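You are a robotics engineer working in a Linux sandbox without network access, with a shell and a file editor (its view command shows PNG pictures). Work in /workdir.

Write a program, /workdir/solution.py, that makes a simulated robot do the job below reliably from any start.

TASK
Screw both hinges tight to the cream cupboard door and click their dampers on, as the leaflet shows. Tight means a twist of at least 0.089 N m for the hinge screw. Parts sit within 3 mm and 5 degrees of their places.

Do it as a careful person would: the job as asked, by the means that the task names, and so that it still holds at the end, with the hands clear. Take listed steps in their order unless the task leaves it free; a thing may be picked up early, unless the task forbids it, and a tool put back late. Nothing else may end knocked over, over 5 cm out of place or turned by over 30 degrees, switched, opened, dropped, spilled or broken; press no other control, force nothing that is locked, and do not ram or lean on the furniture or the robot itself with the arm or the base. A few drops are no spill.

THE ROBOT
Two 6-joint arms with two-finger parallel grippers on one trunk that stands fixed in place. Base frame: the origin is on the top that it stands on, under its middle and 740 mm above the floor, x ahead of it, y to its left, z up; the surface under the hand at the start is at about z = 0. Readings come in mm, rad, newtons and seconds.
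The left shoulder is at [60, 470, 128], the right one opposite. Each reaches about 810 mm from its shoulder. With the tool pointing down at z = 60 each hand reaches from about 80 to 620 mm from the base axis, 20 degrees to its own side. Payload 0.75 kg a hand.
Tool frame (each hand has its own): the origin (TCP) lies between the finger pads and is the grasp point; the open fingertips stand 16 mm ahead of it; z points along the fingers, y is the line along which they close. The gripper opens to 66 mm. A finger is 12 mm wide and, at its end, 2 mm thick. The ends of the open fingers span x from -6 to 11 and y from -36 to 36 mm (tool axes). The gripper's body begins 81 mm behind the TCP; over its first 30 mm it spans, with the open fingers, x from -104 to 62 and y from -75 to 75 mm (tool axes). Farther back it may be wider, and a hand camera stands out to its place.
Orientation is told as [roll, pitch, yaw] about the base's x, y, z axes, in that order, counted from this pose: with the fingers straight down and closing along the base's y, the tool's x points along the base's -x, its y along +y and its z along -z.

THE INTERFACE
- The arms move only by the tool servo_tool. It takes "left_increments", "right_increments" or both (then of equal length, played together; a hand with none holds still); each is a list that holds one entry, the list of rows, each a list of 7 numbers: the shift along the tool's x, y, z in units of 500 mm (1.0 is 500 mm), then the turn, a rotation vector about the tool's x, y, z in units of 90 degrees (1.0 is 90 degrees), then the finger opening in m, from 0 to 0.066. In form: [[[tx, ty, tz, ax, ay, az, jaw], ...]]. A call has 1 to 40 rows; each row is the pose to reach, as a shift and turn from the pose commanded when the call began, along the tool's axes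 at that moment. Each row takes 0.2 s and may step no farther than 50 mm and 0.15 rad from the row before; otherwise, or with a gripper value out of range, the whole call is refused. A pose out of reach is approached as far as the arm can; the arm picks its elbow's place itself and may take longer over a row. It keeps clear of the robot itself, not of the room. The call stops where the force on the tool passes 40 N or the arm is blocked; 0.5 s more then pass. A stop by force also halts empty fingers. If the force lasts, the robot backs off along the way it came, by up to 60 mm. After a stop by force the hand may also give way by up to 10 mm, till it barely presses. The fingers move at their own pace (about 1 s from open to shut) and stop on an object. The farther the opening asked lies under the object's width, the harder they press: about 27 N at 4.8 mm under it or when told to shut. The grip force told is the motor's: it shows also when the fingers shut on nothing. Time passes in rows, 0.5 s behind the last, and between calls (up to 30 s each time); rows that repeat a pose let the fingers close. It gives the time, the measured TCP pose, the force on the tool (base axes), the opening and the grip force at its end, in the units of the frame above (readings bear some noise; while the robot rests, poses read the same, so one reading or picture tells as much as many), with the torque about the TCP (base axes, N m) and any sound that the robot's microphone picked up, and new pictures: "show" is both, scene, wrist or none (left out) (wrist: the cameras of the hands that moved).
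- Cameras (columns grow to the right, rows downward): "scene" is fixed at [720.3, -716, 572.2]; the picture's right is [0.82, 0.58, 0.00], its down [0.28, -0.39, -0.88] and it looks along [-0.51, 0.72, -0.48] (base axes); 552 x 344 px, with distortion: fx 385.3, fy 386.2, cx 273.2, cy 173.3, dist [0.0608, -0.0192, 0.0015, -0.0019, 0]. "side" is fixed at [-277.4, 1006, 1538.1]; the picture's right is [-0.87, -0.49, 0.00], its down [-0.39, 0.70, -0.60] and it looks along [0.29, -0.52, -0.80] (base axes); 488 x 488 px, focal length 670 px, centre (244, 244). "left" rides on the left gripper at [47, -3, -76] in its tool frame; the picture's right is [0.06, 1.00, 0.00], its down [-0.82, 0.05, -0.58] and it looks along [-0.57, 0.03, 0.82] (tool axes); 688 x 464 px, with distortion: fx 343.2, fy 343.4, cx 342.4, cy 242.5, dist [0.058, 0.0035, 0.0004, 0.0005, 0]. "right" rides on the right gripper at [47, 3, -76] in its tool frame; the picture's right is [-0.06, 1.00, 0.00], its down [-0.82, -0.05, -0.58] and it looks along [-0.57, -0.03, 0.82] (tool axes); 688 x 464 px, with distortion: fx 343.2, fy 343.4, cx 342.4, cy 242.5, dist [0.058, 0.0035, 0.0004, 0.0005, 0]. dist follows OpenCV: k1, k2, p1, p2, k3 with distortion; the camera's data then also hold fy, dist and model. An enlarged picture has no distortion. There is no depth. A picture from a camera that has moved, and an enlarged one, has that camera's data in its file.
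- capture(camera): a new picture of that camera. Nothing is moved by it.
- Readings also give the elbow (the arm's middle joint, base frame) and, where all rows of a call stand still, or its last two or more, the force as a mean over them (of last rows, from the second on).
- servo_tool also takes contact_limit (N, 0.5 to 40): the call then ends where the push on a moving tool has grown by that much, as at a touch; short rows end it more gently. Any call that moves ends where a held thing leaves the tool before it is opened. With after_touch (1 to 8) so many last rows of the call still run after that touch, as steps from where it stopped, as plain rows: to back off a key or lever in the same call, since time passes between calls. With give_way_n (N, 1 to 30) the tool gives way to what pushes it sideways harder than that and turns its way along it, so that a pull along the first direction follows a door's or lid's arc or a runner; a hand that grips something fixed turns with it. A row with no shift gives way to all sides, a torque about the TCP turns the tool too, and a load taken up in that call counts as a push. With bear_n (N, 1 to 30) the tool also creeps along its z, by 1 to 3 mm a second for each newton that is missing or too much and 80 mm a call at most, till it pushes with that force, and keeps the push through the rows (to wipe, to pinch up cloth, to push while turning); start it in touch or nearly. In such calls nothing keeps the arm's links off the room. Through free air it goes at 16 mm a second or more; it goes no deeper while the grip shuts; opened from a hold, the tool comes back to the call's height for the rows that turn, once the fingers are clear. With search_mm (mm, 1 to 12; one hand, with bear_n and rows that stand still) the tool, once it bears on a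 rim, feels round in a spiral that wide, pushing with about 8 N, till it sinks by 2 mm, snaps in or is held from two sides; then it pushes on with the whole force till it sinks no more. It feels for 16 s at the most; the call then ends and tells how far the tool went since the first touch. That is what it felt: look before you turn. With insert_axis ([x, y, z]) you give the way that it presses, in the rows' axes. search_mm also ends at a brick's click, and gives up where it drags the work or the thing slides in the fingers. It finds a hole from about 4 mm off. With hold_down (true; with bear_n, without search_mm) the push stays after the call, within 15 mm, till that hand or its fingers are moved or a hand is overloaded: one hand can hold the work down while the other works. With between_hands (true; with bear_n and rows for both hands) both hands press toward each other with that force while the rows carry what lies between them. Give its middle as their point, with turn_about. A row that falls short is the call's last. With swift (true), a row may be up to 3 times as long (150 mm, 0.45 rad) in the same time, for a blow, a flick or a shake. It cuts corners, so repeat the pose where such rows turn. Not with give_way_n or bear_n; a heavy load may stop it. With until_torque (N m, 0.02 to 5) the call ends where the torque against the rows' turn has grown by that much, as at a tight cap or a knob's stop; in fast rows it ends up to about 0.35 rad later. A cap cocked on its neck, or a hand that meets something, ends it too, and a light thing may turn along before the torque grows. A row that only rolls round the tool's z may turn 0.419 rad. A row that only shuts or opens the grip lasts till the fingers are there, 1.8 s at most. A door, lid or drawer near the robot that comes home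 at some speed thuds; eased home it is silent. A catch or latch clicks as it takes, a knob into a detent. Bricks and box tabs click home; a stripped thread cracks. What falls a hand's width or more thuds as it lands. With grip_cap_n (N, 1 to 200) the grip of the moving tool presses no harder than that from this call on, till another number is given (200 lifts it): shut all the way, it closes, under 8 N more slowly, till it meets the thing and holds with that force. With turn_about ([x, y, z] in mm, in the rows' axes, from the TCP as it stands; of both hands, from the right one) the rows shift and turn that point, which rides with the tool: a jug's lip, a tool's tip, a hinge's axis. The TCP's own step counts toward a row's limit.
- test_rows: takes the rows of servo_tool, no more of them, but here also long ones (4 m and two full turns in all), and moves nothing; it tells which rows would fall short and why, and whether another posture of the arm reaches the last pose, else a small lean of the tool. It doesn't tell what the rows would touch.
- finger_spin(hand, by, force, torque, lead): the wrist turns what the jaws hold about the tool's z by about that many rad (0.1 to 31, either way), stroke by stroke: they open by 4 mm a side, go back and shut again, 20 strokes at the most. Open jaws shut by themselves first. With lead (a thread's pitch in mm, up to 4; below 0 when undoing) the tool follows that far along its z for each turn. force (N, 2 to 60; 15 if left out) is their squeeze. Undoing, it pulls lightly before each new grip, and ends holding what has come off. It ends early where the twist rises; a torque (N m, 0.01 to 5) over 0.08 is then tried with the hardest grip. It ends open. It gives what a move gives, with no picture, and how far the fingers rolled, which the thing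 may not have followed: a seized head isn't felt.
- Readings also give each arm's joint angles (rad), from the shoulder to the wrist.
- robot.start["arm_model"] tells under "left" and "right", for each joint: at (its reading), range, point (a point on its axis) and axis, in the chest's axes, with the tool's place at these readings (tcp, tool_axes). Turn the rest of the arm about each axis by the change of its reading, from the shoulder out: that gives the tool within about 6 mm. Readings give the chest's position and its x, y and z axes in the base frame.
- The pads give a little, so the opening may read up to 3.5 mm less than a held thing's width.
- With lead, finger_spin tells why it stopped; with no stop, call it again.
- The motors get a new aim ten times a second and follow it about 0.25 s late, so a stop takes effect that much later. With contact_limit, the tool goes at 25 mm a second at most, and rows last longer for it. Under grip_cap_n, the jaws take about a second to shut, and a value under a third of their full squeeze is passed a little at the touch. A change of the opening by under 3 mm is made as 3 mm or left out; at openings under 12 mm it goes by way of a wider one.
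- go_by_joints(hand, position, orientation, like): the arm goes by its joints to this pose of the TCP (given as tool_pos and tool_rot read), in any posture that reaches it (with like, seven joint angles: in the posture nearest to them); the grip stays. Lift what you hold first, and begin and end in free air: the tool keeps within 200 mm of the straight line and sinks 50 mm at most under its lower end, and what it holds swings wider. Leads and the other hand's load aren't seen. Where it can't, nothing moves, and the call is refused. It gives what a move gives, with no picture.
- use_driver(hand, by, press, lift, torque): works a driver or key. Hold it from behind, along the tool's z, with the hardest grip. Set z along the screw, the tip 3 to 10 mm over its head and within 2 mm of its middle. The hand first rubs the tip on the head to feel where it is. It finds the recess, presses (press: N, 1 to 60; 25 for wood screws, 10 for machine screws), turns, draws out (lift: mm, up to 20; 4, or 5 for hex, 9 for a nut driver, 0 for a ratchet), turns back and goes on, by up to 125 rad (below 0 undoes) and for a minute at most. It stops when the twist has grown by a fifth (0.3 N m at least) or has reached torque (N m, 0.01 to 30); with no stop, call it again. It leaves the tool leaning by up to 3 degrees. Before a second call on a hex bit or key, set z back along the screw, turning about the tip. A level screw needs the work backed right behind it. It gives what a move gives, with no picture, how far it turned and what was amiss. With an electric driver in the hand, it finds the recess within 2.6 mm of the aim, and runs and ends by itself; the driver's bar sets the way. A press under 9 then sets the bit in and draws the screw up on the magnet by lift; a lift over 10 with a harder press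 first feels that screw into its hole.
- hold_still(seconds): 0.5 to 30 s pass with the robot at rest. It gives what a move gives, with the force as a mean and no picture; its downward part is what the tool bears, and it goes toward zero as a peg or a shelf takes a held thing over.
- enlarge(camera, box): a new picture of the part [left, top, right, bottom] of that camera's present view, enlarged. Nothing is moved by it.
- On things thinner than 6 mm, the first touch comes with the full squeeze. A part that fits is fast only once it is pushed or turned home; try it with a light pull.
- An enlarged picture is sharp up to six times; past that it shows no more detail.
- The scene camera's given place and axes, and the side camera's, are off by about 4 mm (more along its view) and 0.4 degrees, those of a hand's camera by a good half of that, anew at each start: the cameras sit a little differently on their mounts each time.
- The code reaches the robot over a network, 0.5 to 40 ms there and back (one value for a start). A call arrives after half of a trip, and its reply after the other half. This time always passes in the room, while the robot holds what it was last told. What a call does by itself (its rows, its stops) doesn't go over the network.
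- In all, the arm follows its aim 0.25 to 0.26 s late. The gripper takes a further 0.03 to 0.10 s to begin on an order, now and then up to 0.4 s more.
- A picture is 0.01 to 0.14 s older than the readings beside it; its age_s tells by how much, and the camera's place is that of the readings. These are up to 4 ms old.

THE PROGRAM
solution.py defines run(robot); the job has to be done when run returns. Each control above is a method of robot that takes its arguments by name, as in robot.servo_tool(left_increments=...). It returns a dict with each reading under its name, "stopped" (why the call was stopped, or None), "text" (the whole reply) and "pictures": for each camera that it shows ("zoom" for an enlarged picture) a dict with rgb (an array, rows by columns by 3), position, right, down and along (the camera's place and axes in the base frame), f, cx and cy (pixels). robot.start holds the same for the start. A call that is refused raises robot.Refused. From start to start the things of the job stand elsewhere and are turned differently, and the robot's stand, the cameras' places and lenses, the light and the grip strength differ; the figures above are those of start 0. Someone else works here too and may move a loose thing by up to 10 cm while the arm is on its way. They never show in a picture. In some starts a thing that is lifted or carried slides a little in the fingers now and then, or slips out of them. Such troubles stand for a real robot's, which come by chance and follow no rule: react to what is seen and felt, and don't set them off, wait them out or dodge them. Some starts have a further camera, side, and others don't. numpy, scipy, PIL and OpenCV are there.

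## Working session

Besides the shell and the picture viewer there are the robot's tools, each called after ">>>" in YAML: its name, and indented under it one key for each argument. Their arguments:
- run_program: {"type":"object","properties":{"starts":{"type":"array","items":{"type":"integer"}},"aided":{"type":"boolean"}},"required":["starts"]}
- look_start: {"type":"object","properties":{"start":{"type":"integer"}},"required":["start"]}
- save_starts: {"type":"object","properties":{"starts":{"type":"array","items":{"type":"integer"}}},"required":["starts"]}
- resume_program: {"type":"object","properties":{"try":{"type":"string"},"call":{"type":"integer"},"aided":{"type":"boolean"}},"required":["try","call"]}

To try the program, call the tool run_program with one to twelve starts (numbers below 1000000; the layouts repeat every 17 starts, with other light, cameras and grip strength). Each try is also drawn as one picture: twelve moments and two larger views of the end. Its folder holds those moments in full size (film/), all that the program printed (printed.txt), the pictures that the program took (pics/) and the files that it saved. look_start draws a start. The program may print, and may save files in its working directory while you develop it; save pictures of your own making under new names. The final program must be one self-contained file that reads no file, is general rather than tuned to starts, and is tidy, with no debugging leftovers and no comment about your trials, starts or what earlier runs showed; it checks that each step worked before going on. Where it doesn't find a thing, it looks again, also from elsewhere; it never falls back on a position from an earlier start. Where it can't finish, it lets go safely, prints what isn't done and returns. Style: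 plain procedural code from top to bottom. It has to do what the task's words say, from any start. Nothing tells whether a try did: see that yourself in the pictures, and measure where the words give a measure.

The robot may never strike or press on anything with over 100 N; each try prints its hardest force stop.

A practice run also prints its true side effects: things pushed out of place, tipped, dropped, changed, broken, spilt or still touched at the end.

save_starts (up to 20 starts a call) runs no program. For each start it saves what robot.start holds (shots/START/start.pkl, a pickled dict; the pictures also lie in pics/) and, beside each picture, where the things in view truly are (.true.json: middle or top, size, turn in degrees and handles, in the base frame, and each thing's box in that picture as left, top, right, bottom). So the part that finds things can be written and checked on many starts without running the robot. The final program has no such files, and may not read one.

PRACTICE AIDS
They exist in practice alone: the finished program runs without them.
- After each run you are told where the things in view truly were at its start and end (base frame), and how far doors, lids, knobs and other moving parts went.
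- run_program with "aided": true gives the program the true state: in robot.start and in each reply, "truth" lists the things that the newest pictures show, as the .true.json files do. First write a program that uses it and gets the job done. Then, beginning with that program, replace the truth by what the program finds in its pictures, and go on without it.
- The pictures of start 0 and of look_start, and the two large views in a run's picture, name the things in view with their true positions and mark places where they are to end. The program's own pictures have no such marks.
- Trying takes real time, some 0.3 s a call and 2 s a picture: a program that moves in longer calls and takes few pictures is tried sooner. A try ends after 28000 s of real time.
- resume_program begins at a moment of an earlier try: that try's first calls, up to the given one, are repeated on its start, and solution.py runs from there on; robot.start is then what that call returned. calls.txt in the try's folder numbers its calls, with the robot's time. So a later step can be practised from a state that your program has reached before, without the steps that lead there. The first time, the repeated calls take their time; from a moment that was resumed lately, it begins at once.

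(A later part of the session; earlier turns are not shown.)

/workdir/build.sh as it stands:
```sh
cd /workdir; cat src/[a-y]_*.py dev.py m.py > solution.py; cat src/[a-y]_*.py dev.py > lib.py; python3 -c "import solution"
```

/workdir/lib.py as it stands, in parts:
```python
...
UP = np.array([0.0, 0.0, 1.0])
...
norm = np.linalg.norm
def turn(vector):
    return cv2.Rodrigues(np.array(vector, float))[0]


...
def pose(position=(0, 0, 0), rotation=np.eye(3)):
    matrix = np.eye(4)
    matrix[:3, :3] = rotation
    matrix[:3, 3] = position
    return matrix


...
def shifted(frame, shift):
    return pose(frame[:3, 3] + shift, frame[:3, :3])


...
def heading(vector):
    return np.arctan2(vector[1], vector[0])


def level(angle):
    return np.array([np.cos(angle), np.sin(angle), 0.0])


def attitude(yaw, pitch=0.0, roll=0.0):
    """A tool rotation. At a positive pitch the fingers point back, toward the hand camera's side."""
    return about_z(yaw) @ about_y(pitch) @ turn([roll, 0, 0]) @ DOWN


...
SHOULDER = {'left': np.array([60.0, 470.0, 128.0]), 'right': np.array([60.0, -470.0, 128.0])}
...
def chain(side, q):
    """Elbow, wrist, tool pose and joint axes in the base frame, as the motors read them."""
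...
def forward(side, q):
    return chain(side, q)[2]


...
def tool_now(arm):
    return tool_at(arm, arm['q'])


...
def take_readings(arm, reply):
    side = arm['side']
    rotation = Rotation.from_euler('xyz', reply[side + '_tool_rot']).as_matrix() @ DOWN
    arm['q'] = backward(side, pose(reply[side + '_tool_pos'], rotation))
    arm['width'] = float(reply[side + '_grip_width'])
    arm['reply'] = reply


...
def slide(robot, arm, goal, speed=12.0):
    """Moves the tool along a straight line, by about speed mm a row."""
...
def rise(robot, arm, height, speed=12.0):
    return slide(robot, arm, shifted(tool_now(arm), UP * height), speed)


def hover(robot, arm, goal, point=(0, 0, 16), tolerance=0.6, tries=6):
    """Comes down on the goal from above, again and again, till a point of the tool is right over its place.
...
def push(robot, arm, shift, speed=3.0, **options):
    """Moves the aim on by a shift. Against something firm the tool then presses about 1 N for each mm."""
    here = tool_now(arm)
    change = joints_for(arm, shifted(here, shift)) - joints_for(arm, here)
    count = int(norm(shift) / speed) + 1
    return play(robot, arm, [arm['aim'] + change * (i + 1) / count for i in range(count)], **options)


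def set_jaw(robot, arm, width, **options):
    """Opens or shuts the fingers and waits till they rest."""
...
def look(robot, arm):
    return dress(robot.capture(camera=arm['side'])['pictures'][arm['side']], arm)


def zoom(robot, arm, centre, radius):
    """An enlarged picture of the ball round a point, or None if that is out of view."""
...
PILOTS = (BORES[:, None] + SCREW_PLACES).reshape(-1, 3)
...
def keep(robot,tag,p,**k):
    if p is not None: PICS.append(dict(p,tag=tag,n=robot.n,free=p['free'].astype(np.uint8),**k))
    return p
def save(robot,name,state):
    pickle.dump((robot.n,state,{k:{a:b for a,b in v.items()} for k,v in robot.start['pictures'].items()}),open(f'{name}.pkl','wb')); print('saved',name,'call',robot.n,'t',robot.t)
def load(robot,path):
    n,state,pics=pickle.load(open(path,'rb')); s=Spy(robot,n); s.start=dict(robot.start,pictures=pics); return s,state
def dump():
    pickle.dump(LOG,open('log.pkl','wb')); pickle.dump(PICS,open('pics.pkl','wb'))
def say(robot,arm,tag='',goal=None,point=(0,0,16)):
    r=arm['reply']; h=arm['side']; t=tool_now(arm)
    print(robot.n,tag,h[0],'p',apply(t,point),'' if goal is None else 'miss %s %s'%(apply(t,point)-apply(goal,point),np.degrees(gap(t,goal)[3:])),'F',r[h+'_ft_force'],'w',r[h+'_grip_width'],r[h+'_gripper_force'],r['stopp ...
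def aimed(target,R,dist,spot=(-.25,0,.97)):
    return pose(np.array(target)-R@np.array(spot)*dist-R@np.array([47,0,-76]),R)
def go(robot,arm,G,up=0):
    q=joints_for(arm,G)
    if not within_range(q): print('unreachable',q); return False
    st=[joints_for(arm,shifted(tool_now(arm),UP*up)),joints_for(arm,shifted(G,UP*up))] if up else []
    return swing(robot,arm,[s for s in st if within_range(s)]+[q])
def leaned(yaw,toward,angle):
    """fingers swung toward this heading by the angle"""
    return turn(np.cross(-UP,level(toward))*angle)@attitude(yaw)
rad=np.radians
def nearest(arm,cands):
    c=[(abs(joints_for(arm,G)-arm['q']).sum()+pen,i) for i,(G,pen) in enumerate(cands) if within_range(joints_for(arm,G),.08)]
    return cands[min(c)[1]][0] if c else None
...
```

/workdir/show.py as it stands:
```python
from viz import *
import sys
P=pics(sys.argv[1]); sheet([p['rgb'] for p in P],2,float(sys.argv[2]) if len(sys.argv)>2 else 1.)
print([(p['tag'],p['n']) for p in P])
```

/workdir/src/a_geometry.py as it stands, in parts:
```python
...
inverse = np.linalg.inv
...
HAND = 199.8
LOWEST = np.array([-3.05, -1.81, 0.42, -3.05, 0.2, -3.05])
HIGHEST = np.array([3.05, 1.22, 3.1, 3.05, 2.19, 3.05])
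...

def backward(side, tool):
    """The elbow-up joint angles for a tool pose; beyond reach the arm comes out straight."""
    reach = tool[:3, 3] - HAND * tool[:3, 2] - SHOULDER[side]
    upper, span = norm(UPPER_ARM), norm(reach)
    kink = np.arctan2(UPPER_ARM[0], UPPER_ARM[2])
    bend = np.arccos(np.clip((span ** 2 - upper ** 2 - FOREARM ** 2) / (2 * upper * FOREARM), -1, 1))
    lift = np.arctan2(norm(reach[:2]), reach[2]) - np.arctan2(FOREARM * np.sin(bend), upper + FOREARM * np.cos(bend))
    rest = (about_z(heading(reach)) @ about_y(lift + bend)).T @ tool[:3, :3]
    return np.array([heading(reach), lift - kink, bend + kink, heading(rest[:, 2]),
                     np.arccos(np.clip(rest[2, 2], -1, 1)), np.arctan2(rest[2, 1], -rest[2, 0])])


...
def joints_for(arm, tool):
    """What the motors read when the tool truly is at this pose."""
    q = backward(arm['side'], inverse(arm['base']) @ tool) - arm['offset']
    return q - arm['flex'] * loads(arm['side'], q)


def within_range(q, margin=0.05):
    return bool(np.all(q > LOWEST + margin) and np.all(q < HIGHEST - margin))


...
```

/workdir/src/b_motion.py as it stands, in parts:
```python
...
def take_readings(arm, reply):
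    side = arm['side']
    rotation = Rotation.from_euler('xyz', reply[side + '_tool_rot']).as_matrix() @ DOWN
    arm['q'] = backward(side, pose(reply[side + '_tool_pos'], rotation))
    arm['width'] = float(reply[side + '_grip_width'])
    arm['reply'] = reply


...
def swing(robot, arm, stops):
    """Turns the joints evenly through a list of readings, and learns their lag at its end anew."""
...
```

```bash
cd /workdir; cat > m.py <<'EOF'
def run(robot):
    robot,(arms,h,G)=load(robot,'/workdir/runs/026_start6/pre.pkl')
    try: main(robot,arms,h,G)
    finally: dump()
def main(robot,arms,h,G):
    L,R=arms['left'],arms['right']
    P=PILOTS[1]
    rise(robot,L,15)
    G=pose(P+[-.5,.3,16+3.6],attitude(0)); go(robot,L,shifted(G,UP*15))
    hover(robot,L,G,(0,0,16),.6); set_jaw(robot,L,0,grip_cap_n=200); say(robot,L,'grip',G)
    for k in range(24):
        ok=push(robot,L,np.array([5.,0,0]),5); say(robot,L,'pull %d'%(5*k+5),G)
        if not ok: break
EOF
sh build.sh
```

```text
(no output)
```

>>> resume_program:
  try: "026_start6"
  call: 324

```text
start 6: the program ran to its end; ended at 477 s after 16 calls; force stops 1, the hardest at 40 N; side effects: hinge cup0 is still touched; hinge screw2 is still touched; picture: runs/028_start6/film.png
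truly, at the start (base frame, mm): cup hinge middle [524.0, 346.0, 11.0], turned -81.0 degrees; cup hinge middle [234.0, 77.0, 11.0], turned 119.0 degrees; hinge damper middle [221.0, 215.0, 9.0], turned 54.0 degrees; hinge screw middle [215.0, -134.0, 3.0], turned -92.0 degrees; hinge screw middle [284.0, -38.0, 4.0], turned -102.0 degrees; hinge damper middle [490.0, 447.0, 9.0], turned 102.0 degrees; hinge screw middle [177.0, -38.0, 4.0], turned -159.0 degrees; hinge screw middle [89.0, -168.0, 3.0], turned 180.0 degrees; cupboard door middle [430.0, 30.0, 9.0], turned -90.0 degrees; electric cross screwdriver middle [466.0, -263.0, 159.0], turned -100.0 degrees; way bar (green end pushed in: it drives in; red: o middle [462.0, -262.0, 108.0], slid to 5.0 (shut -5.0, open 5.0); cross screwdriver middle [452.0, -346.0, 101.0], turned -100.0 degrees; tool block middle [460.0, -306.0, 35.0], turned -100.0 degrees; leaflet middle [707.0, 92.0, 133.0], turned -90.0 degrees
truly, at the end (base frame, mm): cup hinge middle [295.0, 129.0, 22.0], turned -90.0 degrees; cup hinge middle [234.0, 77.0, 11.0], turned 119.0 degrees; hinge damper middle [221.0, 215.0, 9.0], turned 54.0 degrees; hinge screw middle [215.0, -134.0, 3.0], turned -92.0 degrees; hinge screw middle [284.0, -38.0, 4.0], turned -102.0 degrees; hinge damper middle [490.0, 447.0, 9.0], turned 102.0 degrees; hinge screw middle [336.0, 105.0, 16.0], turned 69.0 degrees; hinge screw middle [89.0, -168.0, 3.0], turned 180.0 degrees; cupboard door middle [431.0, 29.0, 9.0], turned -90.0 degrees; way bar (green end pushed in: it drives in; red: o middle [462.0, -262.0, 108.0], slid to 5.0 (shut -5.0, open 5.0); electric cross screwdriver middle [466.0, -263.0, 159.0], turned -100.0 degrees; tool block middle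 [460.0, -306.0, 35.0], turned -100.0 degrees; cross screwdriver middle [452.0, -346.0, 101.0], turned -100.0 degrees; leaflet middle [707.0, 92.0, 133.0], turned -90.0 degrees
truly, parts that move: way bar (green end pushed in: it drives in; red: o slides from -5 (shut) to 5 (open) mm: 5 at the start, 5 to 5 on the way, 5 at the end
332 grip l p [-95.76  76.29  20.89] miss [-0.76 -0.01 -0.71] [0.17 0.07 0.13] F [-1.5, 2.9, 3.0] w 7.8 33.1 
333 pull 5 l p [-95.77  76.34  20.79] miss [-0.77  0.04 -0.81] [0.28 0.18 0.14] F [-6.9, 7.5, 1.9] w 7.8 33.0 
334 pull 10 l p [-95.73  76.28  20.7 ] miss [-0.73 -0.02 -0.9 ] [ 0.83  0.7  -0.16] F [-11.3, 11.6, 5.7] w 7.8 33.4 
335 pull 15 l p [-94.57  75.61  20.64] miss [ 0.43 -0.69 -0.96] [ 0.75  1.01 -0.48] F [-13.5, 10.2, 6.9] w 7.8 33.0 
336 pull 20 l p [-94.35  75.46  20.53] miss [ 0.65 -0.84 -1.07] [ 1.07  1.42 -0.79] F [-17.8, 14.9, 9.3] w 7.8 33.2 
337 pull 25 l p [-94.26  75.54  20.41] miss [ 0.74 -0.76 -1.19] [ 1.4   1.95 -1.04] F [-21.1, 17.8, 10.2] w 7.8 33.1 
338 pull 30 l p [-94.06  75.3   20.51] miss [ 0.94 -1.   -1.09] [ 1.73  2.41 -1.4 ] F [-25.2, 21.4, 13.6] w 7.8 32.9 
339 pull 35 l p [-93.79  75.32  20.49] miss [ 1.21 -0.98 -1.11] [ 2.14  3.06 -1.87] F [-27.6, 23.4, 14.5] w 7.8 33.0 
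340 pull 40 l p [-93.72  75.25  20.79] miss [ 1.28 -1.05 -0.81] [ 2.2   3.17 -1.86] F [4.0, -5.0, 2.7] w 7.8 33.0 stopped in row 2 (left hand): the force on the tool passed its limit at 40 N (the readings are from after the stop); the commanded pose is now the measured one
```

```bash
cd /workdir; cat > m.py <<'EOF'
def run(robot):
    robot,(arms,h,G)=load(robot,'/workdir/runs/026_start6/pre.pkl')
    try: main(robot,arms,h,G)
    finally: dump()
def main(robot,arms,h,G):
    L,R=arms['left'],arms['right']
    P=PILOTS[1]
    rise(robot,L,15)
    a=L['q'][0]+np.pi/2
    G=pose(P+[-.5,.3,16+4.2],attitude(a)); go(robot,L,shifted(G,UP*15))
    hover(robot,L,G,(0,0,16),.6); set_jaw(robot,L,0,grip_cap_n=200); say(robot,L,'grip',G)
    for k in range(24):
        ok=push(robot,L,level(a)*12,6); say(robot,L,'pull %d %.1f'%(12*k+12,np.dot(L['reply']['left_ft_force'],level(a))),G)
        if not ok: break
EOF
sh build.sh
```

```text
(no output)
```

>>> resume_program:
  try: "026_start6"
  call: 324

```text
start 6: the program ran to its end; ended at 475 s after 15 calls; force stops 0; side effects: none; picture: runs/029_start6/film.png
truly, at the start (base frame, mm): cup hinge middle [524.0, 346.0, 11.0], turned -81.0 degrees; cup hinge middle [234.0, 77.0, 11.0], turned 119.0 degrees; hinge damper middle [221.0, 215.0, 9.0], turned 54.0 degrees; hinge screw middle [215.0, -134.0, 3.0], turned -92.0 degrees; hinge screw middle [284.0, -38.0, 4.0], turned -102.0 degrees; hinge damper middle [490.0, 447.0, 9.0], turned 102.0 degrees; hinge screw middle [177.0, -38.0, 4.0], turned -159.0 degrees; hinge screw middle [89.0, -168.0, 3.0], turned 180.0 degrees; cupboard door middle [430.0, 30.0, 9.0], turned -90.0 degrees; electric cross screwdriver middle [466.0, -263.0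, 159.0], turned -100.0 degrees; way bar (green end pushed in: it drives in; red: o middle [462.0, -262.0, 108.0], slid to 5.0 (shut -5.0, open 5.0); cross screwdriver middle [452.0, -346.0, 101.0], turned -100.0 degrees; tool block middle [460.0, -306.0, 35.0], turned -100.0 degrees; leaflet middle [707.0, 92.0, 133.0], turned -90.0 degrees
truly, at the end (base frame, mm): cup hinge middle [295.0, 130.0, 22.0], turned -90.0 degrees; cup hinge middle [234.0, 77.0, 11.0], turned 119.0 degrees; hinge damper middle [221.0, 215.0, 9.0], turned 54.0 degrees; hinge screw middle [215.0, -134.0, 3.0], turned -92.0 degrees; hinge screw middle [284.0, -38.0, 4.0], turned -102.0 degrees; hinge damper middle [490.0, 447.0, 9.0], turned 102.0 degrees; hinge screw middle [336.0, 106.0, 16.0], turned 92.0 degrees; hinge screw middle [89.0, -168.0, 3.0], turned 180.0 degrees; cupboard door middle [430.0, 30.0, 9.0], turned -90.0 degrees; way bar (green end pushed in: it drives in; red: o middle [462.0, -262.0, 108.0], slid to 5.0 (shut -5.0, open 5.0); electric cross screwdriver middle [466.0, -263.0, 159.0], turned -100.0 degrees; tool block middle [460.0, -306.0, 35.0], turned -100.0 degrees; leaflet middle [707.0, 92.0, 133.0], turned -90.0 degrees; cross screwdriver middle [452.0, -346.0, 101.0], turned -100.0 degrees
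truly, parts that move: way bar (green end pushed in: it drives in; red: o slides from -5 (shut) to 5 (open) mm: 5 at the start, 5 to 5 on the way, 5 at the end
332 grip l p [-95.87  75.75  21.68] miss [-0.87 -0.55 -0.52] [0.08 0.1  0.06] F [-0.9, 1.1, 4.8] w 7.8 33.4 
333 pull 12 -3.0 l p [-95.75  75.83  21.54] miss [-0.75 -0.47 -0.66] [-0.07  0.22 -0.74] F [0.0, -4.8, 4.7] w 7.8 33.3 
334 pull 24 -7.4 l p [-95.72  75.91  21.49] miss [-0.72 -0.39 -0.71] [-0.48  0.73 -1.77] F [-6.0, -4.3, 3.2] w 7.8 32.6 
335 pull 36 -10.8 l p [-95.29  75.84  21.48] miss [-0.29 -0.46 -0.72] [-0.89  0.95 -2.63] F [-3.7, -12.7, 6.7] w 7.8 33.1 
336 pull 48 -14.5 l p [-95.18  75.93  21.38] miss [-0.18 -0.37 -0.82] [-1.16  1.29 -3.53] F [-7.8, -13.5, 5.9] w 7.8 32.9 
337 pull 60 -18.4 l p [-94.88  76.27  21.37] miss [ 0.12 -0.03 -0.83] [-1.59  1.58 -4.56] F [-13.3, -12.9, 3.2] w 7.8 33.1 
338 pull 72 -20.6 l p [-90.3   78.56  21.5 ] miss [ 4.7   2.26 -0.7 ] [-2.05  1.71 -5.  ] F [-14.6, -14.7, 2.2] w 8.2 32.8 
339 pull 84 -0.2 l p [-33.92 134.22  21.4 ] miss [61.08 57.92 -0.8 ] [0.12 0.24 0.7 ] F [-1.2, 1.2, 3.1] w 0.0 25.6 stopped in row 2 (left hand): the held thing left the tool; the commanded pose is now the measured one
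```

```bash
cd /workdir; python3 - <<'EOF'
from lib import *
n,st,pics=pickle.load(open('runs/023_start6/stand.pkl','rb')); arms=st[0]
for s,a in arms.items(): print(s,a['q'],a['reply'][s+'_joint angles'])
S=pickle.load(open('shots/6/start.pkl','rb'))
for j in S['arm_model']['right']['joints'] if 'joints' in S['arm_model']['right'] else [S['arm_model']['right']]: print(j)
import json,glob
for s in sorted(int(p.split('/')[1]) for p in glob.glob('shots/*')):
    th={}
    for f in glob.glob(f'shots/{s}/pics/*.true.json'):
        for t in json.load(open(f))['things']: th[t['name'][:26]]=t
    e=th.get('electric cross screwdriver'); 
    for f in glob.glob(f'shots/{s}/pics/*.true.json'):
        for t in json.load(open(f))['things']:
            if t['name']=='electric cross screwdriver': e=t
    w=[t for k,t in th.items() if k.startswith('way')]; y=th.get('cross screwdriver'); d=th.get('cupboard door')
    c=np.array(e['centre'])-SHOULDER['right']
    print(s,'door',d['centre'][1],'el',e['centre'],e['yaw'],'r %.0f head %.0f'%(norm(c[:2]),np.degrees(heading(c))),'yellow',y and y['centre'],w and (w[0]['now'],w[0]['axis']))
EOF
```

```text
left [-1.21  0.31  1.91  0.9   0.9  -1.83] [1.211, 0.314, 0.0, 1.909, -0.895, 0.901, 1.833]
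right [0.75 0.37 1.93 1.57 0.69 0.48] [0.752, 0.37, 0.0, 1.932, 1.571, 0.691, 0.483]
{'at': [0.97128, 0.62308, 0.0, 0.70529, 0.00105, 1.83783, 0.96028], 'range': [[-3.05433, 3.05433], [-1.81514, 1.22173], [0.0, 0.0], [0.03491, 3.10669], [-3.05433, 3.05433], [-1.8326, 2.19911], [-3.05433, 3.05433]], 'point': [[60.0, -470.0, -48.0], [60.0, -470.0, 0.0], [60.0, -470.0, 0.0], [186.1, -285.5, 208.9], [295.6, -125.2, 256.9], [350.4, -45.1, 280.9], [348.8, -47.2, 176.2]], 'axis': [[0.0, 0.0, 1.0], [-0.8256, 0.5642, 0.0], [0.0, 0.0, 0.0], [-0.8256, 0.5642, 0.0], [0.5477, 0.8015, 0.2401], [-0.8258, 0.564, 0.001], [-0.0147, -0.0198, -0.9997]], 'slides': [False, False, False, False, False, False, False], 'tcp': [347.5, -49.1, 81.3], 'tool_axes': [[-0.9998, -0.0103, 0.0141], [-0.0105, 0.9998, -0.0196], [-0.0139, -0.0198, -0.9997]]}
0 door 80.0 el [390.0, -229.0, 159.0] -57.0 r 409 head 36 yellow [437.0, -299.0, 101.0] (5.0, [-0.84, -0.54, -0.01])
1 door -20.0 el [386.0, -332.0, 159.0] -96.0 r 354 head 23 yellow [379.0, -416.0, 101.0] (5.0, [-0.99, 0.1, -0.01])
2 door -20.0 el [421.0, -286.0, 159.0] -101.0 r 405 head 27 yellow [407.0, -369.0, 101.0] (5.0, [-0.98, 0.18, -0.01])
4 door -20.0 el [390.0, -324.0, 159.0] -54.0 r 361 head 24 yellow [440.0, -392.0, 101.0] (5.0, [-0.81, -0.59, -0.01])
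5 door -20.0 el [396.0, -319.0, 159.0] -82.0 r 368 head 24 yellow [409.0, -402.0, 101.0] (5.0, [-0.99, -0.13, -0.01])
6 door 30.0 el [466.0, -263.0, 159.0] -100.0 r 456 head 27 yellow [452.0, -346.0, 101.0] (5.0, [-0.98, 0.18, -0.01])
7 door -20.0 el [504.0, -284.0, 159.0] -91.0 r 481 head 23 yellow [504.0, -369.0, 101.0] (5.0, [-1.0, 0.01, -0.01])
8 door -20.0 el [470.0, -308.0, 159.0] -125.0 r 441 head 22 yellow [423.0, -378.0, 101.0] (5.0, [-0.82, 0.57, -0.01])
9 door -20.0 el [412.0, -288.0, 159.0] -62.0 r 396 head 27 yellow None (5.0, [-0.88, -0.47, -0.01])
10 door -20.0 el [461.0, -321.0, 159.0] -124.0 r 428 head 20 yellow [414.0, -391.0, 101.0] (5.0, [-0.82, 0.57, -0.01])
11 door 30.0 el [448.0, -250.0, 159.0] -101.0 r 446 head 30 yellow [433.0, -333.0, 101.0] (5.0, [-0.98, 0.2, -0.01])
12 door -20.0 el [491.0, -315.0, 159.0] -108.0 r 458 head 20 yellow [465.0, -395.0, 101.0] (5.0, [-0.95, 0.31, -0.01])
13 door -20.0 el [501.0, -276.0, 159.0] -112.0 r 482 head 24 yellow [471.0, -355.0, 101.0] (5.0, [-0.93, 0.37, -0.01])
14 door -70.0 el [415.0, -404.0, 159.0] -110.0 r 361 head 11 yellow [387.0, -484.0, 101.0] (5.0, [-0.94, 0.34, -0.01])
15 door -20.0 el [490.0, -330.0, 159.0] -120.0 r 452 head 18 yellow [449.0, -403.0, 101.0] (5.0, [-0.86, 0.5, -0.01])
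16 door -20.0 el [382.0, -319.0, 159.0] -81.0 r 356 head 25 yellow [395.0, -402.0, 101.0] (5.0, [-0.99, -0.15, -0.01])
```

```bash
cd /workdir; python3 - <<'EOF'
s=open('src/a_geometry.py').read()
s=s.replace('''def backward(side, tool):
    """The elbow-up joint angles for a tool pose; beyond reach the arm comes out straight."""''','''def backward(side, tool, bent=1):
    """The elbow-up joint angles for a tool pose, with the wrist bent down (1) or up (-1).

    Beyond reach the arm comes out straight.
    """''')
s=s.replace('''    return np.array([heading(reach), lift - kink, bend + kink, heading(rest[:, 2]),
                     np.arccos(np.clip(rest[2, 2], -1, 1)), np.arctan2(rest[2, 1], -rest[2, 0])])''','''    return np.array([heading(reach), lift - kink, bend + kink, heading(bent * rest[:, 2]),
                     bent * np.arccos(np.clip(rest[2, 2], -1, 1)), np.arctan2(bent * rest[2, 1], -bent * rest[2, 0])])''')
s=s.replace("q = backward(arm['side'], inverse(arm['base']) @ tool) - arm['offset']","q = backward(arm['side'], inverse(arm['base']) @ tool, arm.get('bent', 1)) - arm['offset']")
s=s.replace("LOWEST = np.array([-3.05, -1.81, 0.42, -3.05, 0.2, -3.05])","LOWEST = np.array([-3.05, -1.81, 0.42, -3.05, -1.83, -3.05])")
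s=s.replace("return bool(np.all(q > LOWEST + margin) and np.all(q < HIGHEST - margin))","return bool(np.all(q > LOWEST + margin) and np.all(q < HIGHEST - margin) and abs(q[4]) > 0.2 + margin)")
open('src/a_geometry.py','w').write(s)
s=open('src/b_motion.py').read()
s=s.replace("""    arm['q'] = backward(side, pose(reply[side + '_tool_pos'], rotation))
""","""    arm['bent'] = 1 if reply[side + '_joint angles'][5] >= 0 else -1
    arm['q'] = backward(side, pose(reply[side + '_tool_pos'], rotation), arm['bent'])
""")
open('src/b_motion.py','w').write(s)
EOF
cat > m.py <<'EOF'
def run(robot):
    robot,(arms,h,G)=load(robot,'/workdir/runs/023_start6/stand.pkl')
    try: main(robot,arms,h,G)
    finally: dump()
def main(robot,arms,h,G):
    L,R=arms['left'],arms['right']
    D=np.array([430,30,0.])
    rise(robot,L,100,25); go(robot,L,pose(np.array([260,330,250])-D,attitude(0)))
    rise(robot,R,100,25)
    E=np.array([466,-263,159.])-D
    go(robot,R,pose(np.array([300,-200,330])-D,attitude(0)))
    go(robot,R,aimed(E+[0,0,40],attitude(rad(27),rad(-15)),230)); keep(robot,'top',look(robot,R))
    go(robot,R,pose(np.array([300,-200,330])-D,attitude(0)))
    b=rad(27)
    go(robot,R,pose(SHOULDER['right']*[1,1,0]+level(b)*300+UP*230-D,attitude(b,rad(-15)))); say(robot,R,'plane'); print(R['q'])
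    keep(robot,'a',look(robot,R))
    R['bent']=-1; Gs=pose(SHOULDER['right']*[1,1,0]+level(b)*370+UP*200-D,attitude(b,rad(-80))); q=joints_for(R,Gs); print(q)
    print(swing(robot,R,[q])); say(robot,R,'flat',Gs); print(R['q'],R['reply']['right_joint angles'])
    keep(robot,'b',look(robot,R)); keep(robot,'b',zoom(robot,R,E,90))
    Gs=pose(E-level(rad(-10))*90+UP*25,attitude(rad(-10),rad(-80))); print(joints_for(R,Gs)); go(robot,R,Gs); say(robot,R,'front',Gs)
    keep(robot,'c',look(robot,R)); keep(robot,'c',zoom(robot,R,E-[0,0,60],50))
    go(robot,L,aimed(E-[0,0,30],leaned(rad(-60),rad(-60),rad(55)),420,(-.1,0,1))); keep(robot,'d',zoom(robot,L,E-[0,0,30],130))
    save(robot,'st',arms)
EOF
sh build.sh
```

```text
(no output)
```

>>> resume_program:
  try: "023_start6"
  call: 293

```text
start 6: the program ran to its end; ended at 405 s after 16 calls; force stops 0; side effects: none; picture: runs/030_start6/film.png
truly, at the start (base frame, mm): cup hinge middle [524.0, 346.0, 11.0], turned -81.0 degrees; cup hinge middle [234.0, 77.0, 11.0], turned 119.0 degrees; hinge damper middle [221.0, 215.0, 9.0], turned 54.0 degrees; hinge screw middle [215.0, -134.0, 3.0], turned -92.0 degrees; hinge screw middle [284.0, -38.0, 4.0], turned -102.0 degrees; hinge damper middle [490.0, 447.0, 9.0], turned 102.0 degrees; hinge screw middle [177.0, -38.0, 4.0], turned -159.0 degrees; hinge screw middle [89.0, -168.0, 3.0], turned 180.0 degrees; cupboard door middle [430.0, 30.0, 9.0], turned -90.0 degrees; electric cross screwdriver middle [466.0, -263.0, 159.0], turned -100.0 degrees; way bar (green end pushed in: it drives in; red: o middle [462.0, -262.0, 108.0], slid to 5.0 (shut -5.0, open 5.0); cross screwdriver middle [452.0, -346.0, 101.0], turned -100.0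 degrees; tool block middle [460.0, -306.0, 35.0], turned -100.0 degrees; leaflet middle [707.0, 92.0, 133.0], turned -90.0 degrees
truly, at the end (base frame, mm): cup hinge middle [294.0, 130.0, 22.0], turned -90.0 degrees; cup hinge middle [234.0, 77.0, 11.0], turned 119.0 degrees; hinge damper middle [221.0, 215.0, 9.0], turned 54.0 degrees; hinge screw middle [215.0, -134.0, 3.0], turned -92.0 degrees; hinge screw middle [284.0, -38.0, 4.0], turned -102.0 degrees; hinge damper middle [490.0, 447.0, 9.0], turned 102.0 degrees; hinge screw middle [335.0, 106.0, 25.0], turned 176.0 degrees; hinge screw middle [89.0, -168.0, 3.0], turned 180.0 degrees; electric cross screwdriver middle [466.0, -263.0, 159.0], turned -100.0 degrees; way bar (green end pushed in: it drives in; red: o middle [462.0, -262.0, 108.0], slid to 5.0 (shut -5.0, open 5.0); cross screwdriver middle [452.0, -346.0, 101.0], turned -100.0 degrees; electric cross screwdriver shaft middle [467.0, -264.0, 55.0], turned to 0.0 degrees (shut 0.0, open 360.0); tool block middle [460.0, -306.0, 35.0], turned -100.0 degrees; cupboard door middle [430.0, 30.0, 9.0], turned -90.0 degrees
truly, parts that move: way bar (green end pushed in: it drives in; red: o slides from -5 (shut) to 5 (open) mm: 5 at the start, 5 to 5 on the way, 5 at the end; electric cross screwdriver shaft turns from 0 (shut) to 360 (open) degrees: 0 at the start, 0 to 0 on the way, 0 at the end
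301 plane r p [ -99.79 -362.61  215.63]  F [5.5, 5.9, 4.5] w 65.7 0.0 
[ 0.49 -0.37  1.96 -0.04  1.28 -0.  ]
[ 0.49 -0.38  2.65 -0.01 -0.54 -0.03]
True
303 flat r p [ -27.71 -321.72  198.32] miss [-1.42  3.15  1.1 ] [-0.36 -0.42  0.77] F [3.9, 3.6, 0.7] w 65.7 0.0 
[ 0.5  -0.38  2.65 -0.03 -0.54 -0.03] [0.501, -0.382, 0.0, 2.653, -0.026, -0.538, -0.03]
[ 1.14  0.03  2.3   1.48 -1.26 -0.83]
306 front r p [ -36.74 -279.01  183.06] miss [0.38 1.1  1.84] [-0.07 -0.18  0.45] F [-1.2, -7.8, 0.6] w 65.7 0.0 
saved st call 309 t 405.3
```

```bash
cd /workdir; python3 show.py 030_start6 .9
```

```text
[('top', 299), ('a', 302), ('b', 304), ('b', 305), ('c', 307), ('d', 309)]
```

View /workdir/v/a.png

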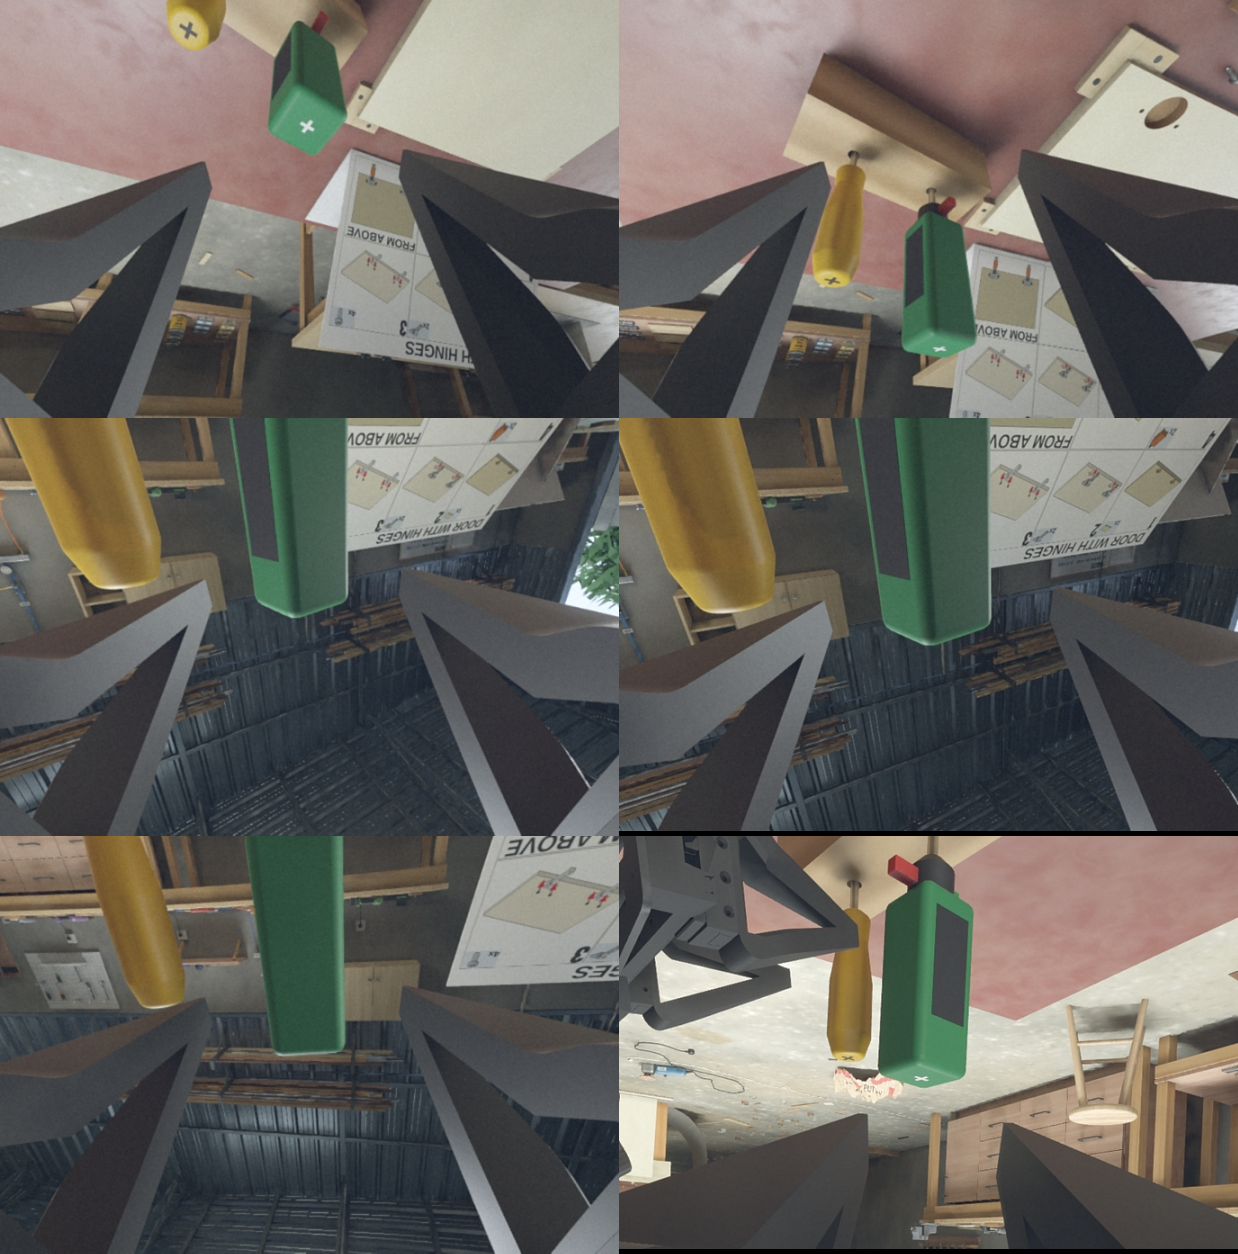

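```bash
cd /workdir; cat > t.py <<'EOF'
from lib import *
X=[];Y=[]
for run in('028','029'):
    n,st,pics=pickle.load(open('runs/026_start6/pre.pkl','rb')); L=st[0]['left']
    A=forward('left',L['aim'])
    for n,name,k,r in pickle.load(open(f'runs/{run}_start6/log.pkl','rb')):
        if name!='servo_tool' or r['stopped']: continue
        row=np.array(k['left_increments'][0][-1]); A=A@pose(row[:3]*500,turn(row[3:6]*np.pi/2))
        take_readings(L,r); q=L['q']; e,w,T,ax=chain('left',q)
        piv=np.array([SHOULDER['left'],SHOULDER['left'],e,w,w,w])
        tau=np.array([a@(np.cross(T[:3,3]-p,r['left_ft_force'])/1000+r['left_moment']) for a,p in zip(ax,piv)])
        d=(backward('left',A)-q)*1000
        if n>331: print(n,tau,d); X.append(tau); Y.append(d)
X=np.array(X);Y=np.array(Y)
for j in range(6): print(j,np.polyfit(X[:,j],Y[:,j],1))
EOF
python3 t.py
```

```text
332 [ 0.15 -1.13  0.2   0.13  0.58  0.09] [ -0.83 -12.66   2.17  -2.69  -6.39   1.05]
333 [-0.38 -0.01  2.82 -0.04  1.97 -0.1 ] [  7.73  -5.38 -10.41  -2.29  -3.86   9.57]
334 [-0.85 -1.28  3.7  -0.28  3.11 -0.11] [ 15.82  -5.09 -11.26  -0.71 -16.36  11.79]
335 [-2.06 -1.59  3.67 -0.72  3.41 -0.1 ] [ 20.98  -1.22 -18.07   5.02 -15.65   8.93]
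336 [-2.29 -2.35  4.89 -0.83  4.48 -0.14] [ 28.4    1.29 -22.86   7.52 -22.16   9.88]
337 [-2.74 -2.38  6.05 -0.92  5.37 -0.1 ] [ 35.03   3.72 -27.69  11.65 -29.8   10.42]
338 [-3.28 -3.52  6.83 -1.13  6.45 -0.07] [ 42.27   5.8  -31.21  14.77 -37.9   10.06]
339 [-3.59 -3.75  7.47 -1.3   7.02 -0.08] [ 48.4    6.19 -32.47  19.36 -49.59   6.18]
332 [-0.13 -2.09 -0.86 -0.02  0.25  0.1 ] [ -1.   -12.34   2.76  -0.52  -4.81  -2.14]
333 [-1.28 -2.36 -2.42 -0.55 -0.64 -0.03] [ 23.71 -12.43   2.67   3.13  -3.65   6.92]
334 [-3.29 -1.57 -0.88 -1.34 -0.01 -0.06] [ 44.67 -12.74   3.15  15.93  -3.75   4.25]
335 [-4.79 -3.64 -4.26 -2.05 -1.35 -0.02] [ 67.03 -11.87   1.83  24.42   0.16   7.84]
336 [-6.49 -3.16 -3.42 -2.77 -0.95 -0.04] [ 89.74 -12.21   2.15  32.73   0.45  10.94]
337 [-8.37 -1.62 -1.38 -3.36 -0.11  0.  ] [111.16 -10.56  -0.67  42.68   4.28   9.93]
338 [-9.36 -1.23 -1.24 -3.73 -0.16 -0.  ] [123.31 -10.52  -0.36  50.69   8.74  10.72]
0 [-13.23   0.77]
1 [ -2.25 -10.76]
2 [-3.35 -4.63]
3 [-13.64  -2.43]
4 [-5.55 -1.13]
5 [-41.58   5.97]
```

```bash
cd /workdir; cat > m.py <<'EOF'
def run(robot):
    robot,arms=load(robot,'/workdir/runs/030_start6/st.pkl')
    try: main(robot,arms)
    finally: dump()
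def main(robot,arms):
    L,R=arms['left'],arms['right']
    D=np.array([430,30,0.]); E=np.array([466,-263,145.])-D; a=rad(-10)
    G=pose(E+level(a)*4,attitude(a,rad(-90)))
    slide(robot,R,shifted(G,-level(a)*70)); say(robot,R,'front',G)
    keep(robot,'a',look(robot,R))
    slide(robot,R,G); say(robot,R,'at',G); print(R['q'],R['aim']-R['q'])
    set_jaw(robot,R,0); say(robot,R,'shut',G)
    keep(robot,'a',zoom(robot,L,E-[0,0,40],110))
    rise(robot,R,40,8); say(robot,R,'up',G); print(R['q'],(R['aim']-R['q'])*1000)
    rise(robot,R,50,8); say(robot,R,'up',G); print(R['q'],(R['aim']-R['q'])*1000)
    keep(robot,'a',zoom(robot,L,E+[0,0,20],130))
    P=PILOTS[1]; b=heading(P+D-SHOULDER['right'])
    go(robot,L,pose(np.array([260,330,250])-D,attitude(0)))
    G=pose(P+[0,0,125+50],attitude(b,rad(-90)))
    swing(robot,R,[joints_for(R,shifted(G,UP*50)),joints_for(R,G)]); say(robot,R,'over',G); print(R['q'],(R['aim']-R['q'])*1000)
    for t in(-130,-40):
        V=nearest(L,[(aimed(P+[0,0,30],leaned(rad(y),rad(t+dt),rad(al)),200,(-.5,0,.87)),abs(dt)*.1+(40-al)*.1) for y in (t,) for dt in (0,15,-15,30,-30) for al in(40,30,20)])
        if V is None: print('noview',t); continue
        go(robot,L,V); say(robot,L,'view'); keep(robot,'tip',zoom(robot,L,P+[0,0,35],35),tool=tool_now(R)); keep(robot,'tip',look(robot,L),tool=tool_now(R))
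    save(robot,'st',arms)
EOF
sh build.sh
```

```text
(no output)
```

>>> resume_program:
  try: "030_start6"
  call: 309

```text
start 6: the program ran to its end; ended at 435 s after 17 calls; force stops 0; side effects: hinge tools power is still touched; picture: runs/031_start6/film.png
truly, at the start (base frame, mm): cup hinge middle [524.0, 346.0, 11.0], turned -81.0 degrees; cup hinge middle [234.0, 77.0, 11.0], turned 119.0 degrees; hinge damper middle [221.0, 215.0, 9.0], turned 54.0 degrees; hinge screw middle [215.0, -134.0, 3.0], turned -92.0 degrees; hinge screw middle [284.0, -38.0, 4.0], turned -102.0 degrees; hinge damper middle [490.0, 447.0, 9.0], turned 102.0 degrees; hinge screw middle [177.0, -38.0, 4.0], turned -159.0 degrees; hinge screw middle [89.0, -168.0, 3.0], turned 180.0 degrees; cupboard door middle [430.0, 30.0, 9.0], turned -90.0 degrees; electric cross screwdriver middle [466.0, -263.0, 159.0], turned -100.0 degrees; way bar (green end pushed in: it drives in; red: o middle [462.0, -262.0, 108.0], slid to 5.0 (shut -5.0, open 5.0); cross screwdriver middle [452.0, -346.0, 101.0], turned -100.0 degrees; tool block middle [460.0, -306.0, 35.0], turned -100.0 degrees; leaflet middle [707.0, 92.0, 133.0], turned -90.0 degrees
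truly, at the end (base frame, mm): cup hinge middle [294.0, 130.0, 22.0], turned -90.0 degrees; cup hinge middle [234.0, 77.0, 11.0], turned 119.0 degrees; hinge damper middle [221.0, 215.0, 9.0], turned 54.0 degrees; hinge screw middle [215.0, -134.0, 3.0], turned -92.0 degrees; hinge screw middle [284.0, -38.0, 4.0], turned -102.0 degrees; hinge damper middle [490.0, 447.0, 9.0], turned 102.0 degrees; hinge screw middle [335.0, 106.0, 25.0], turned 176.0 degrees; hinge screw middle [89.0, -168.0, 3.0], turned 180.0 degrees; electric cross screwdriver middle [332.0, 102.0, 193.0], turned -25.0 degrees; way bar (green end pushed in: it drives in; red: o middle [331.0, 97.0, 143.0], slid to 5.0 (shut -5.0, open 5.0); electric cross screwdriver shaft middle [334.0, 101.0, 89.0], turned to 0.0 degrees (shut 0.0, open 360.0); cupboard door middle [430.0, 30.0, 9.0], turned -90.0 degrees; leaflet middle [707.0, 92.0, 133.0], turned -90.0 degrees
truly, parts that move: way bar (green end pushed in: it drives in; red: o slides from -5 (shut) to 5 (open) mm: 5 at the start, 5 to 5 on the way, 5 at the end; electric cross screwdriver shaft turns from 0 (shut) to 360 (open) degrees: 0 at the start, 0 to 0 on the way, 0 at the end
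310 front r p [ -14.86 -285.14  143.8 ] miss [-70.56  11.34  -1.2 ] [-0.31  0.48 -0.01] F [-2.7, -1.6, 4.6] w 65.7 0.1 
312 at r p [  54.52 -294.88  144.84] miss [-1.18  1.59 -0.16] [0.21 0.17 0.27] F [-6.0, -5.4, 3.0] w 65.7 0.0 
[ 0.87  0.33  2.21  1.08 -1.28 -0.54] [-0.01 -0.   -0.02 -0.01 -0.01 -0.01]
314 shut r p [  55.49 -295.24  145.26] miss [-0.2   1.23  0.26] [0.06 0.09 0.05] F [-5.2, -3.2, 2.6] w 41.8 32.4 
316 up r p [  55.54 -295.48  178.04] miss [-0.16  0.99 33.04] [-0.19  0.98 -0.12] F [-1.4, -0.7, -11.6] w 41.8 33.1 
[ 0.87  0.23  2.19  1.13 -1.22 -0.66] [ -1.18 -34.67 -20.24 -12.04  -5.33  -6.26]
317 up r p [  55.39 -295.42  221.53] miss [-0.31  1.05 76.53] [-0.53  1.83 -0.09] F [-0.6, -0.5, -10.9] w 41.8 33.2 
[ 0.87  0.11  2.15  1.2  -1.15 -0.84] [ -0.98 -29.34 -23.8  -10.63  -5.87  -4.91]
320 over r p [-87.87  89.74 184.18] miss [-0.27 -0.69 -8.82] [-1.17  0.49 -0.04] F [1.4, 1.4, 1.5] w 41.8 32.1 
[ 1.14  0.49  1.7  -0.02 -0.61 -0.02] [  3.32 -12.92  -9.72  -2.4  -16.83   7.23]
321 view l p [-32.17 146.18  77.26]  F [-10.4, 3.6, -0.1] w 21.8 0.1 
324 view l p [-149.59  148.68   82.15]  F [7.0, -3.3, -2.2] w 21.8 0.0 
saved st call 326 t 434.8
```

```bash
cd /workdir; python3 show.py 031_start6 .9
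```

```text
[('a', 311), ('a', 315), ('a', 318), ('tip', 322), ('tip', 323), ('tip', 325), ('tip', 326)]
```

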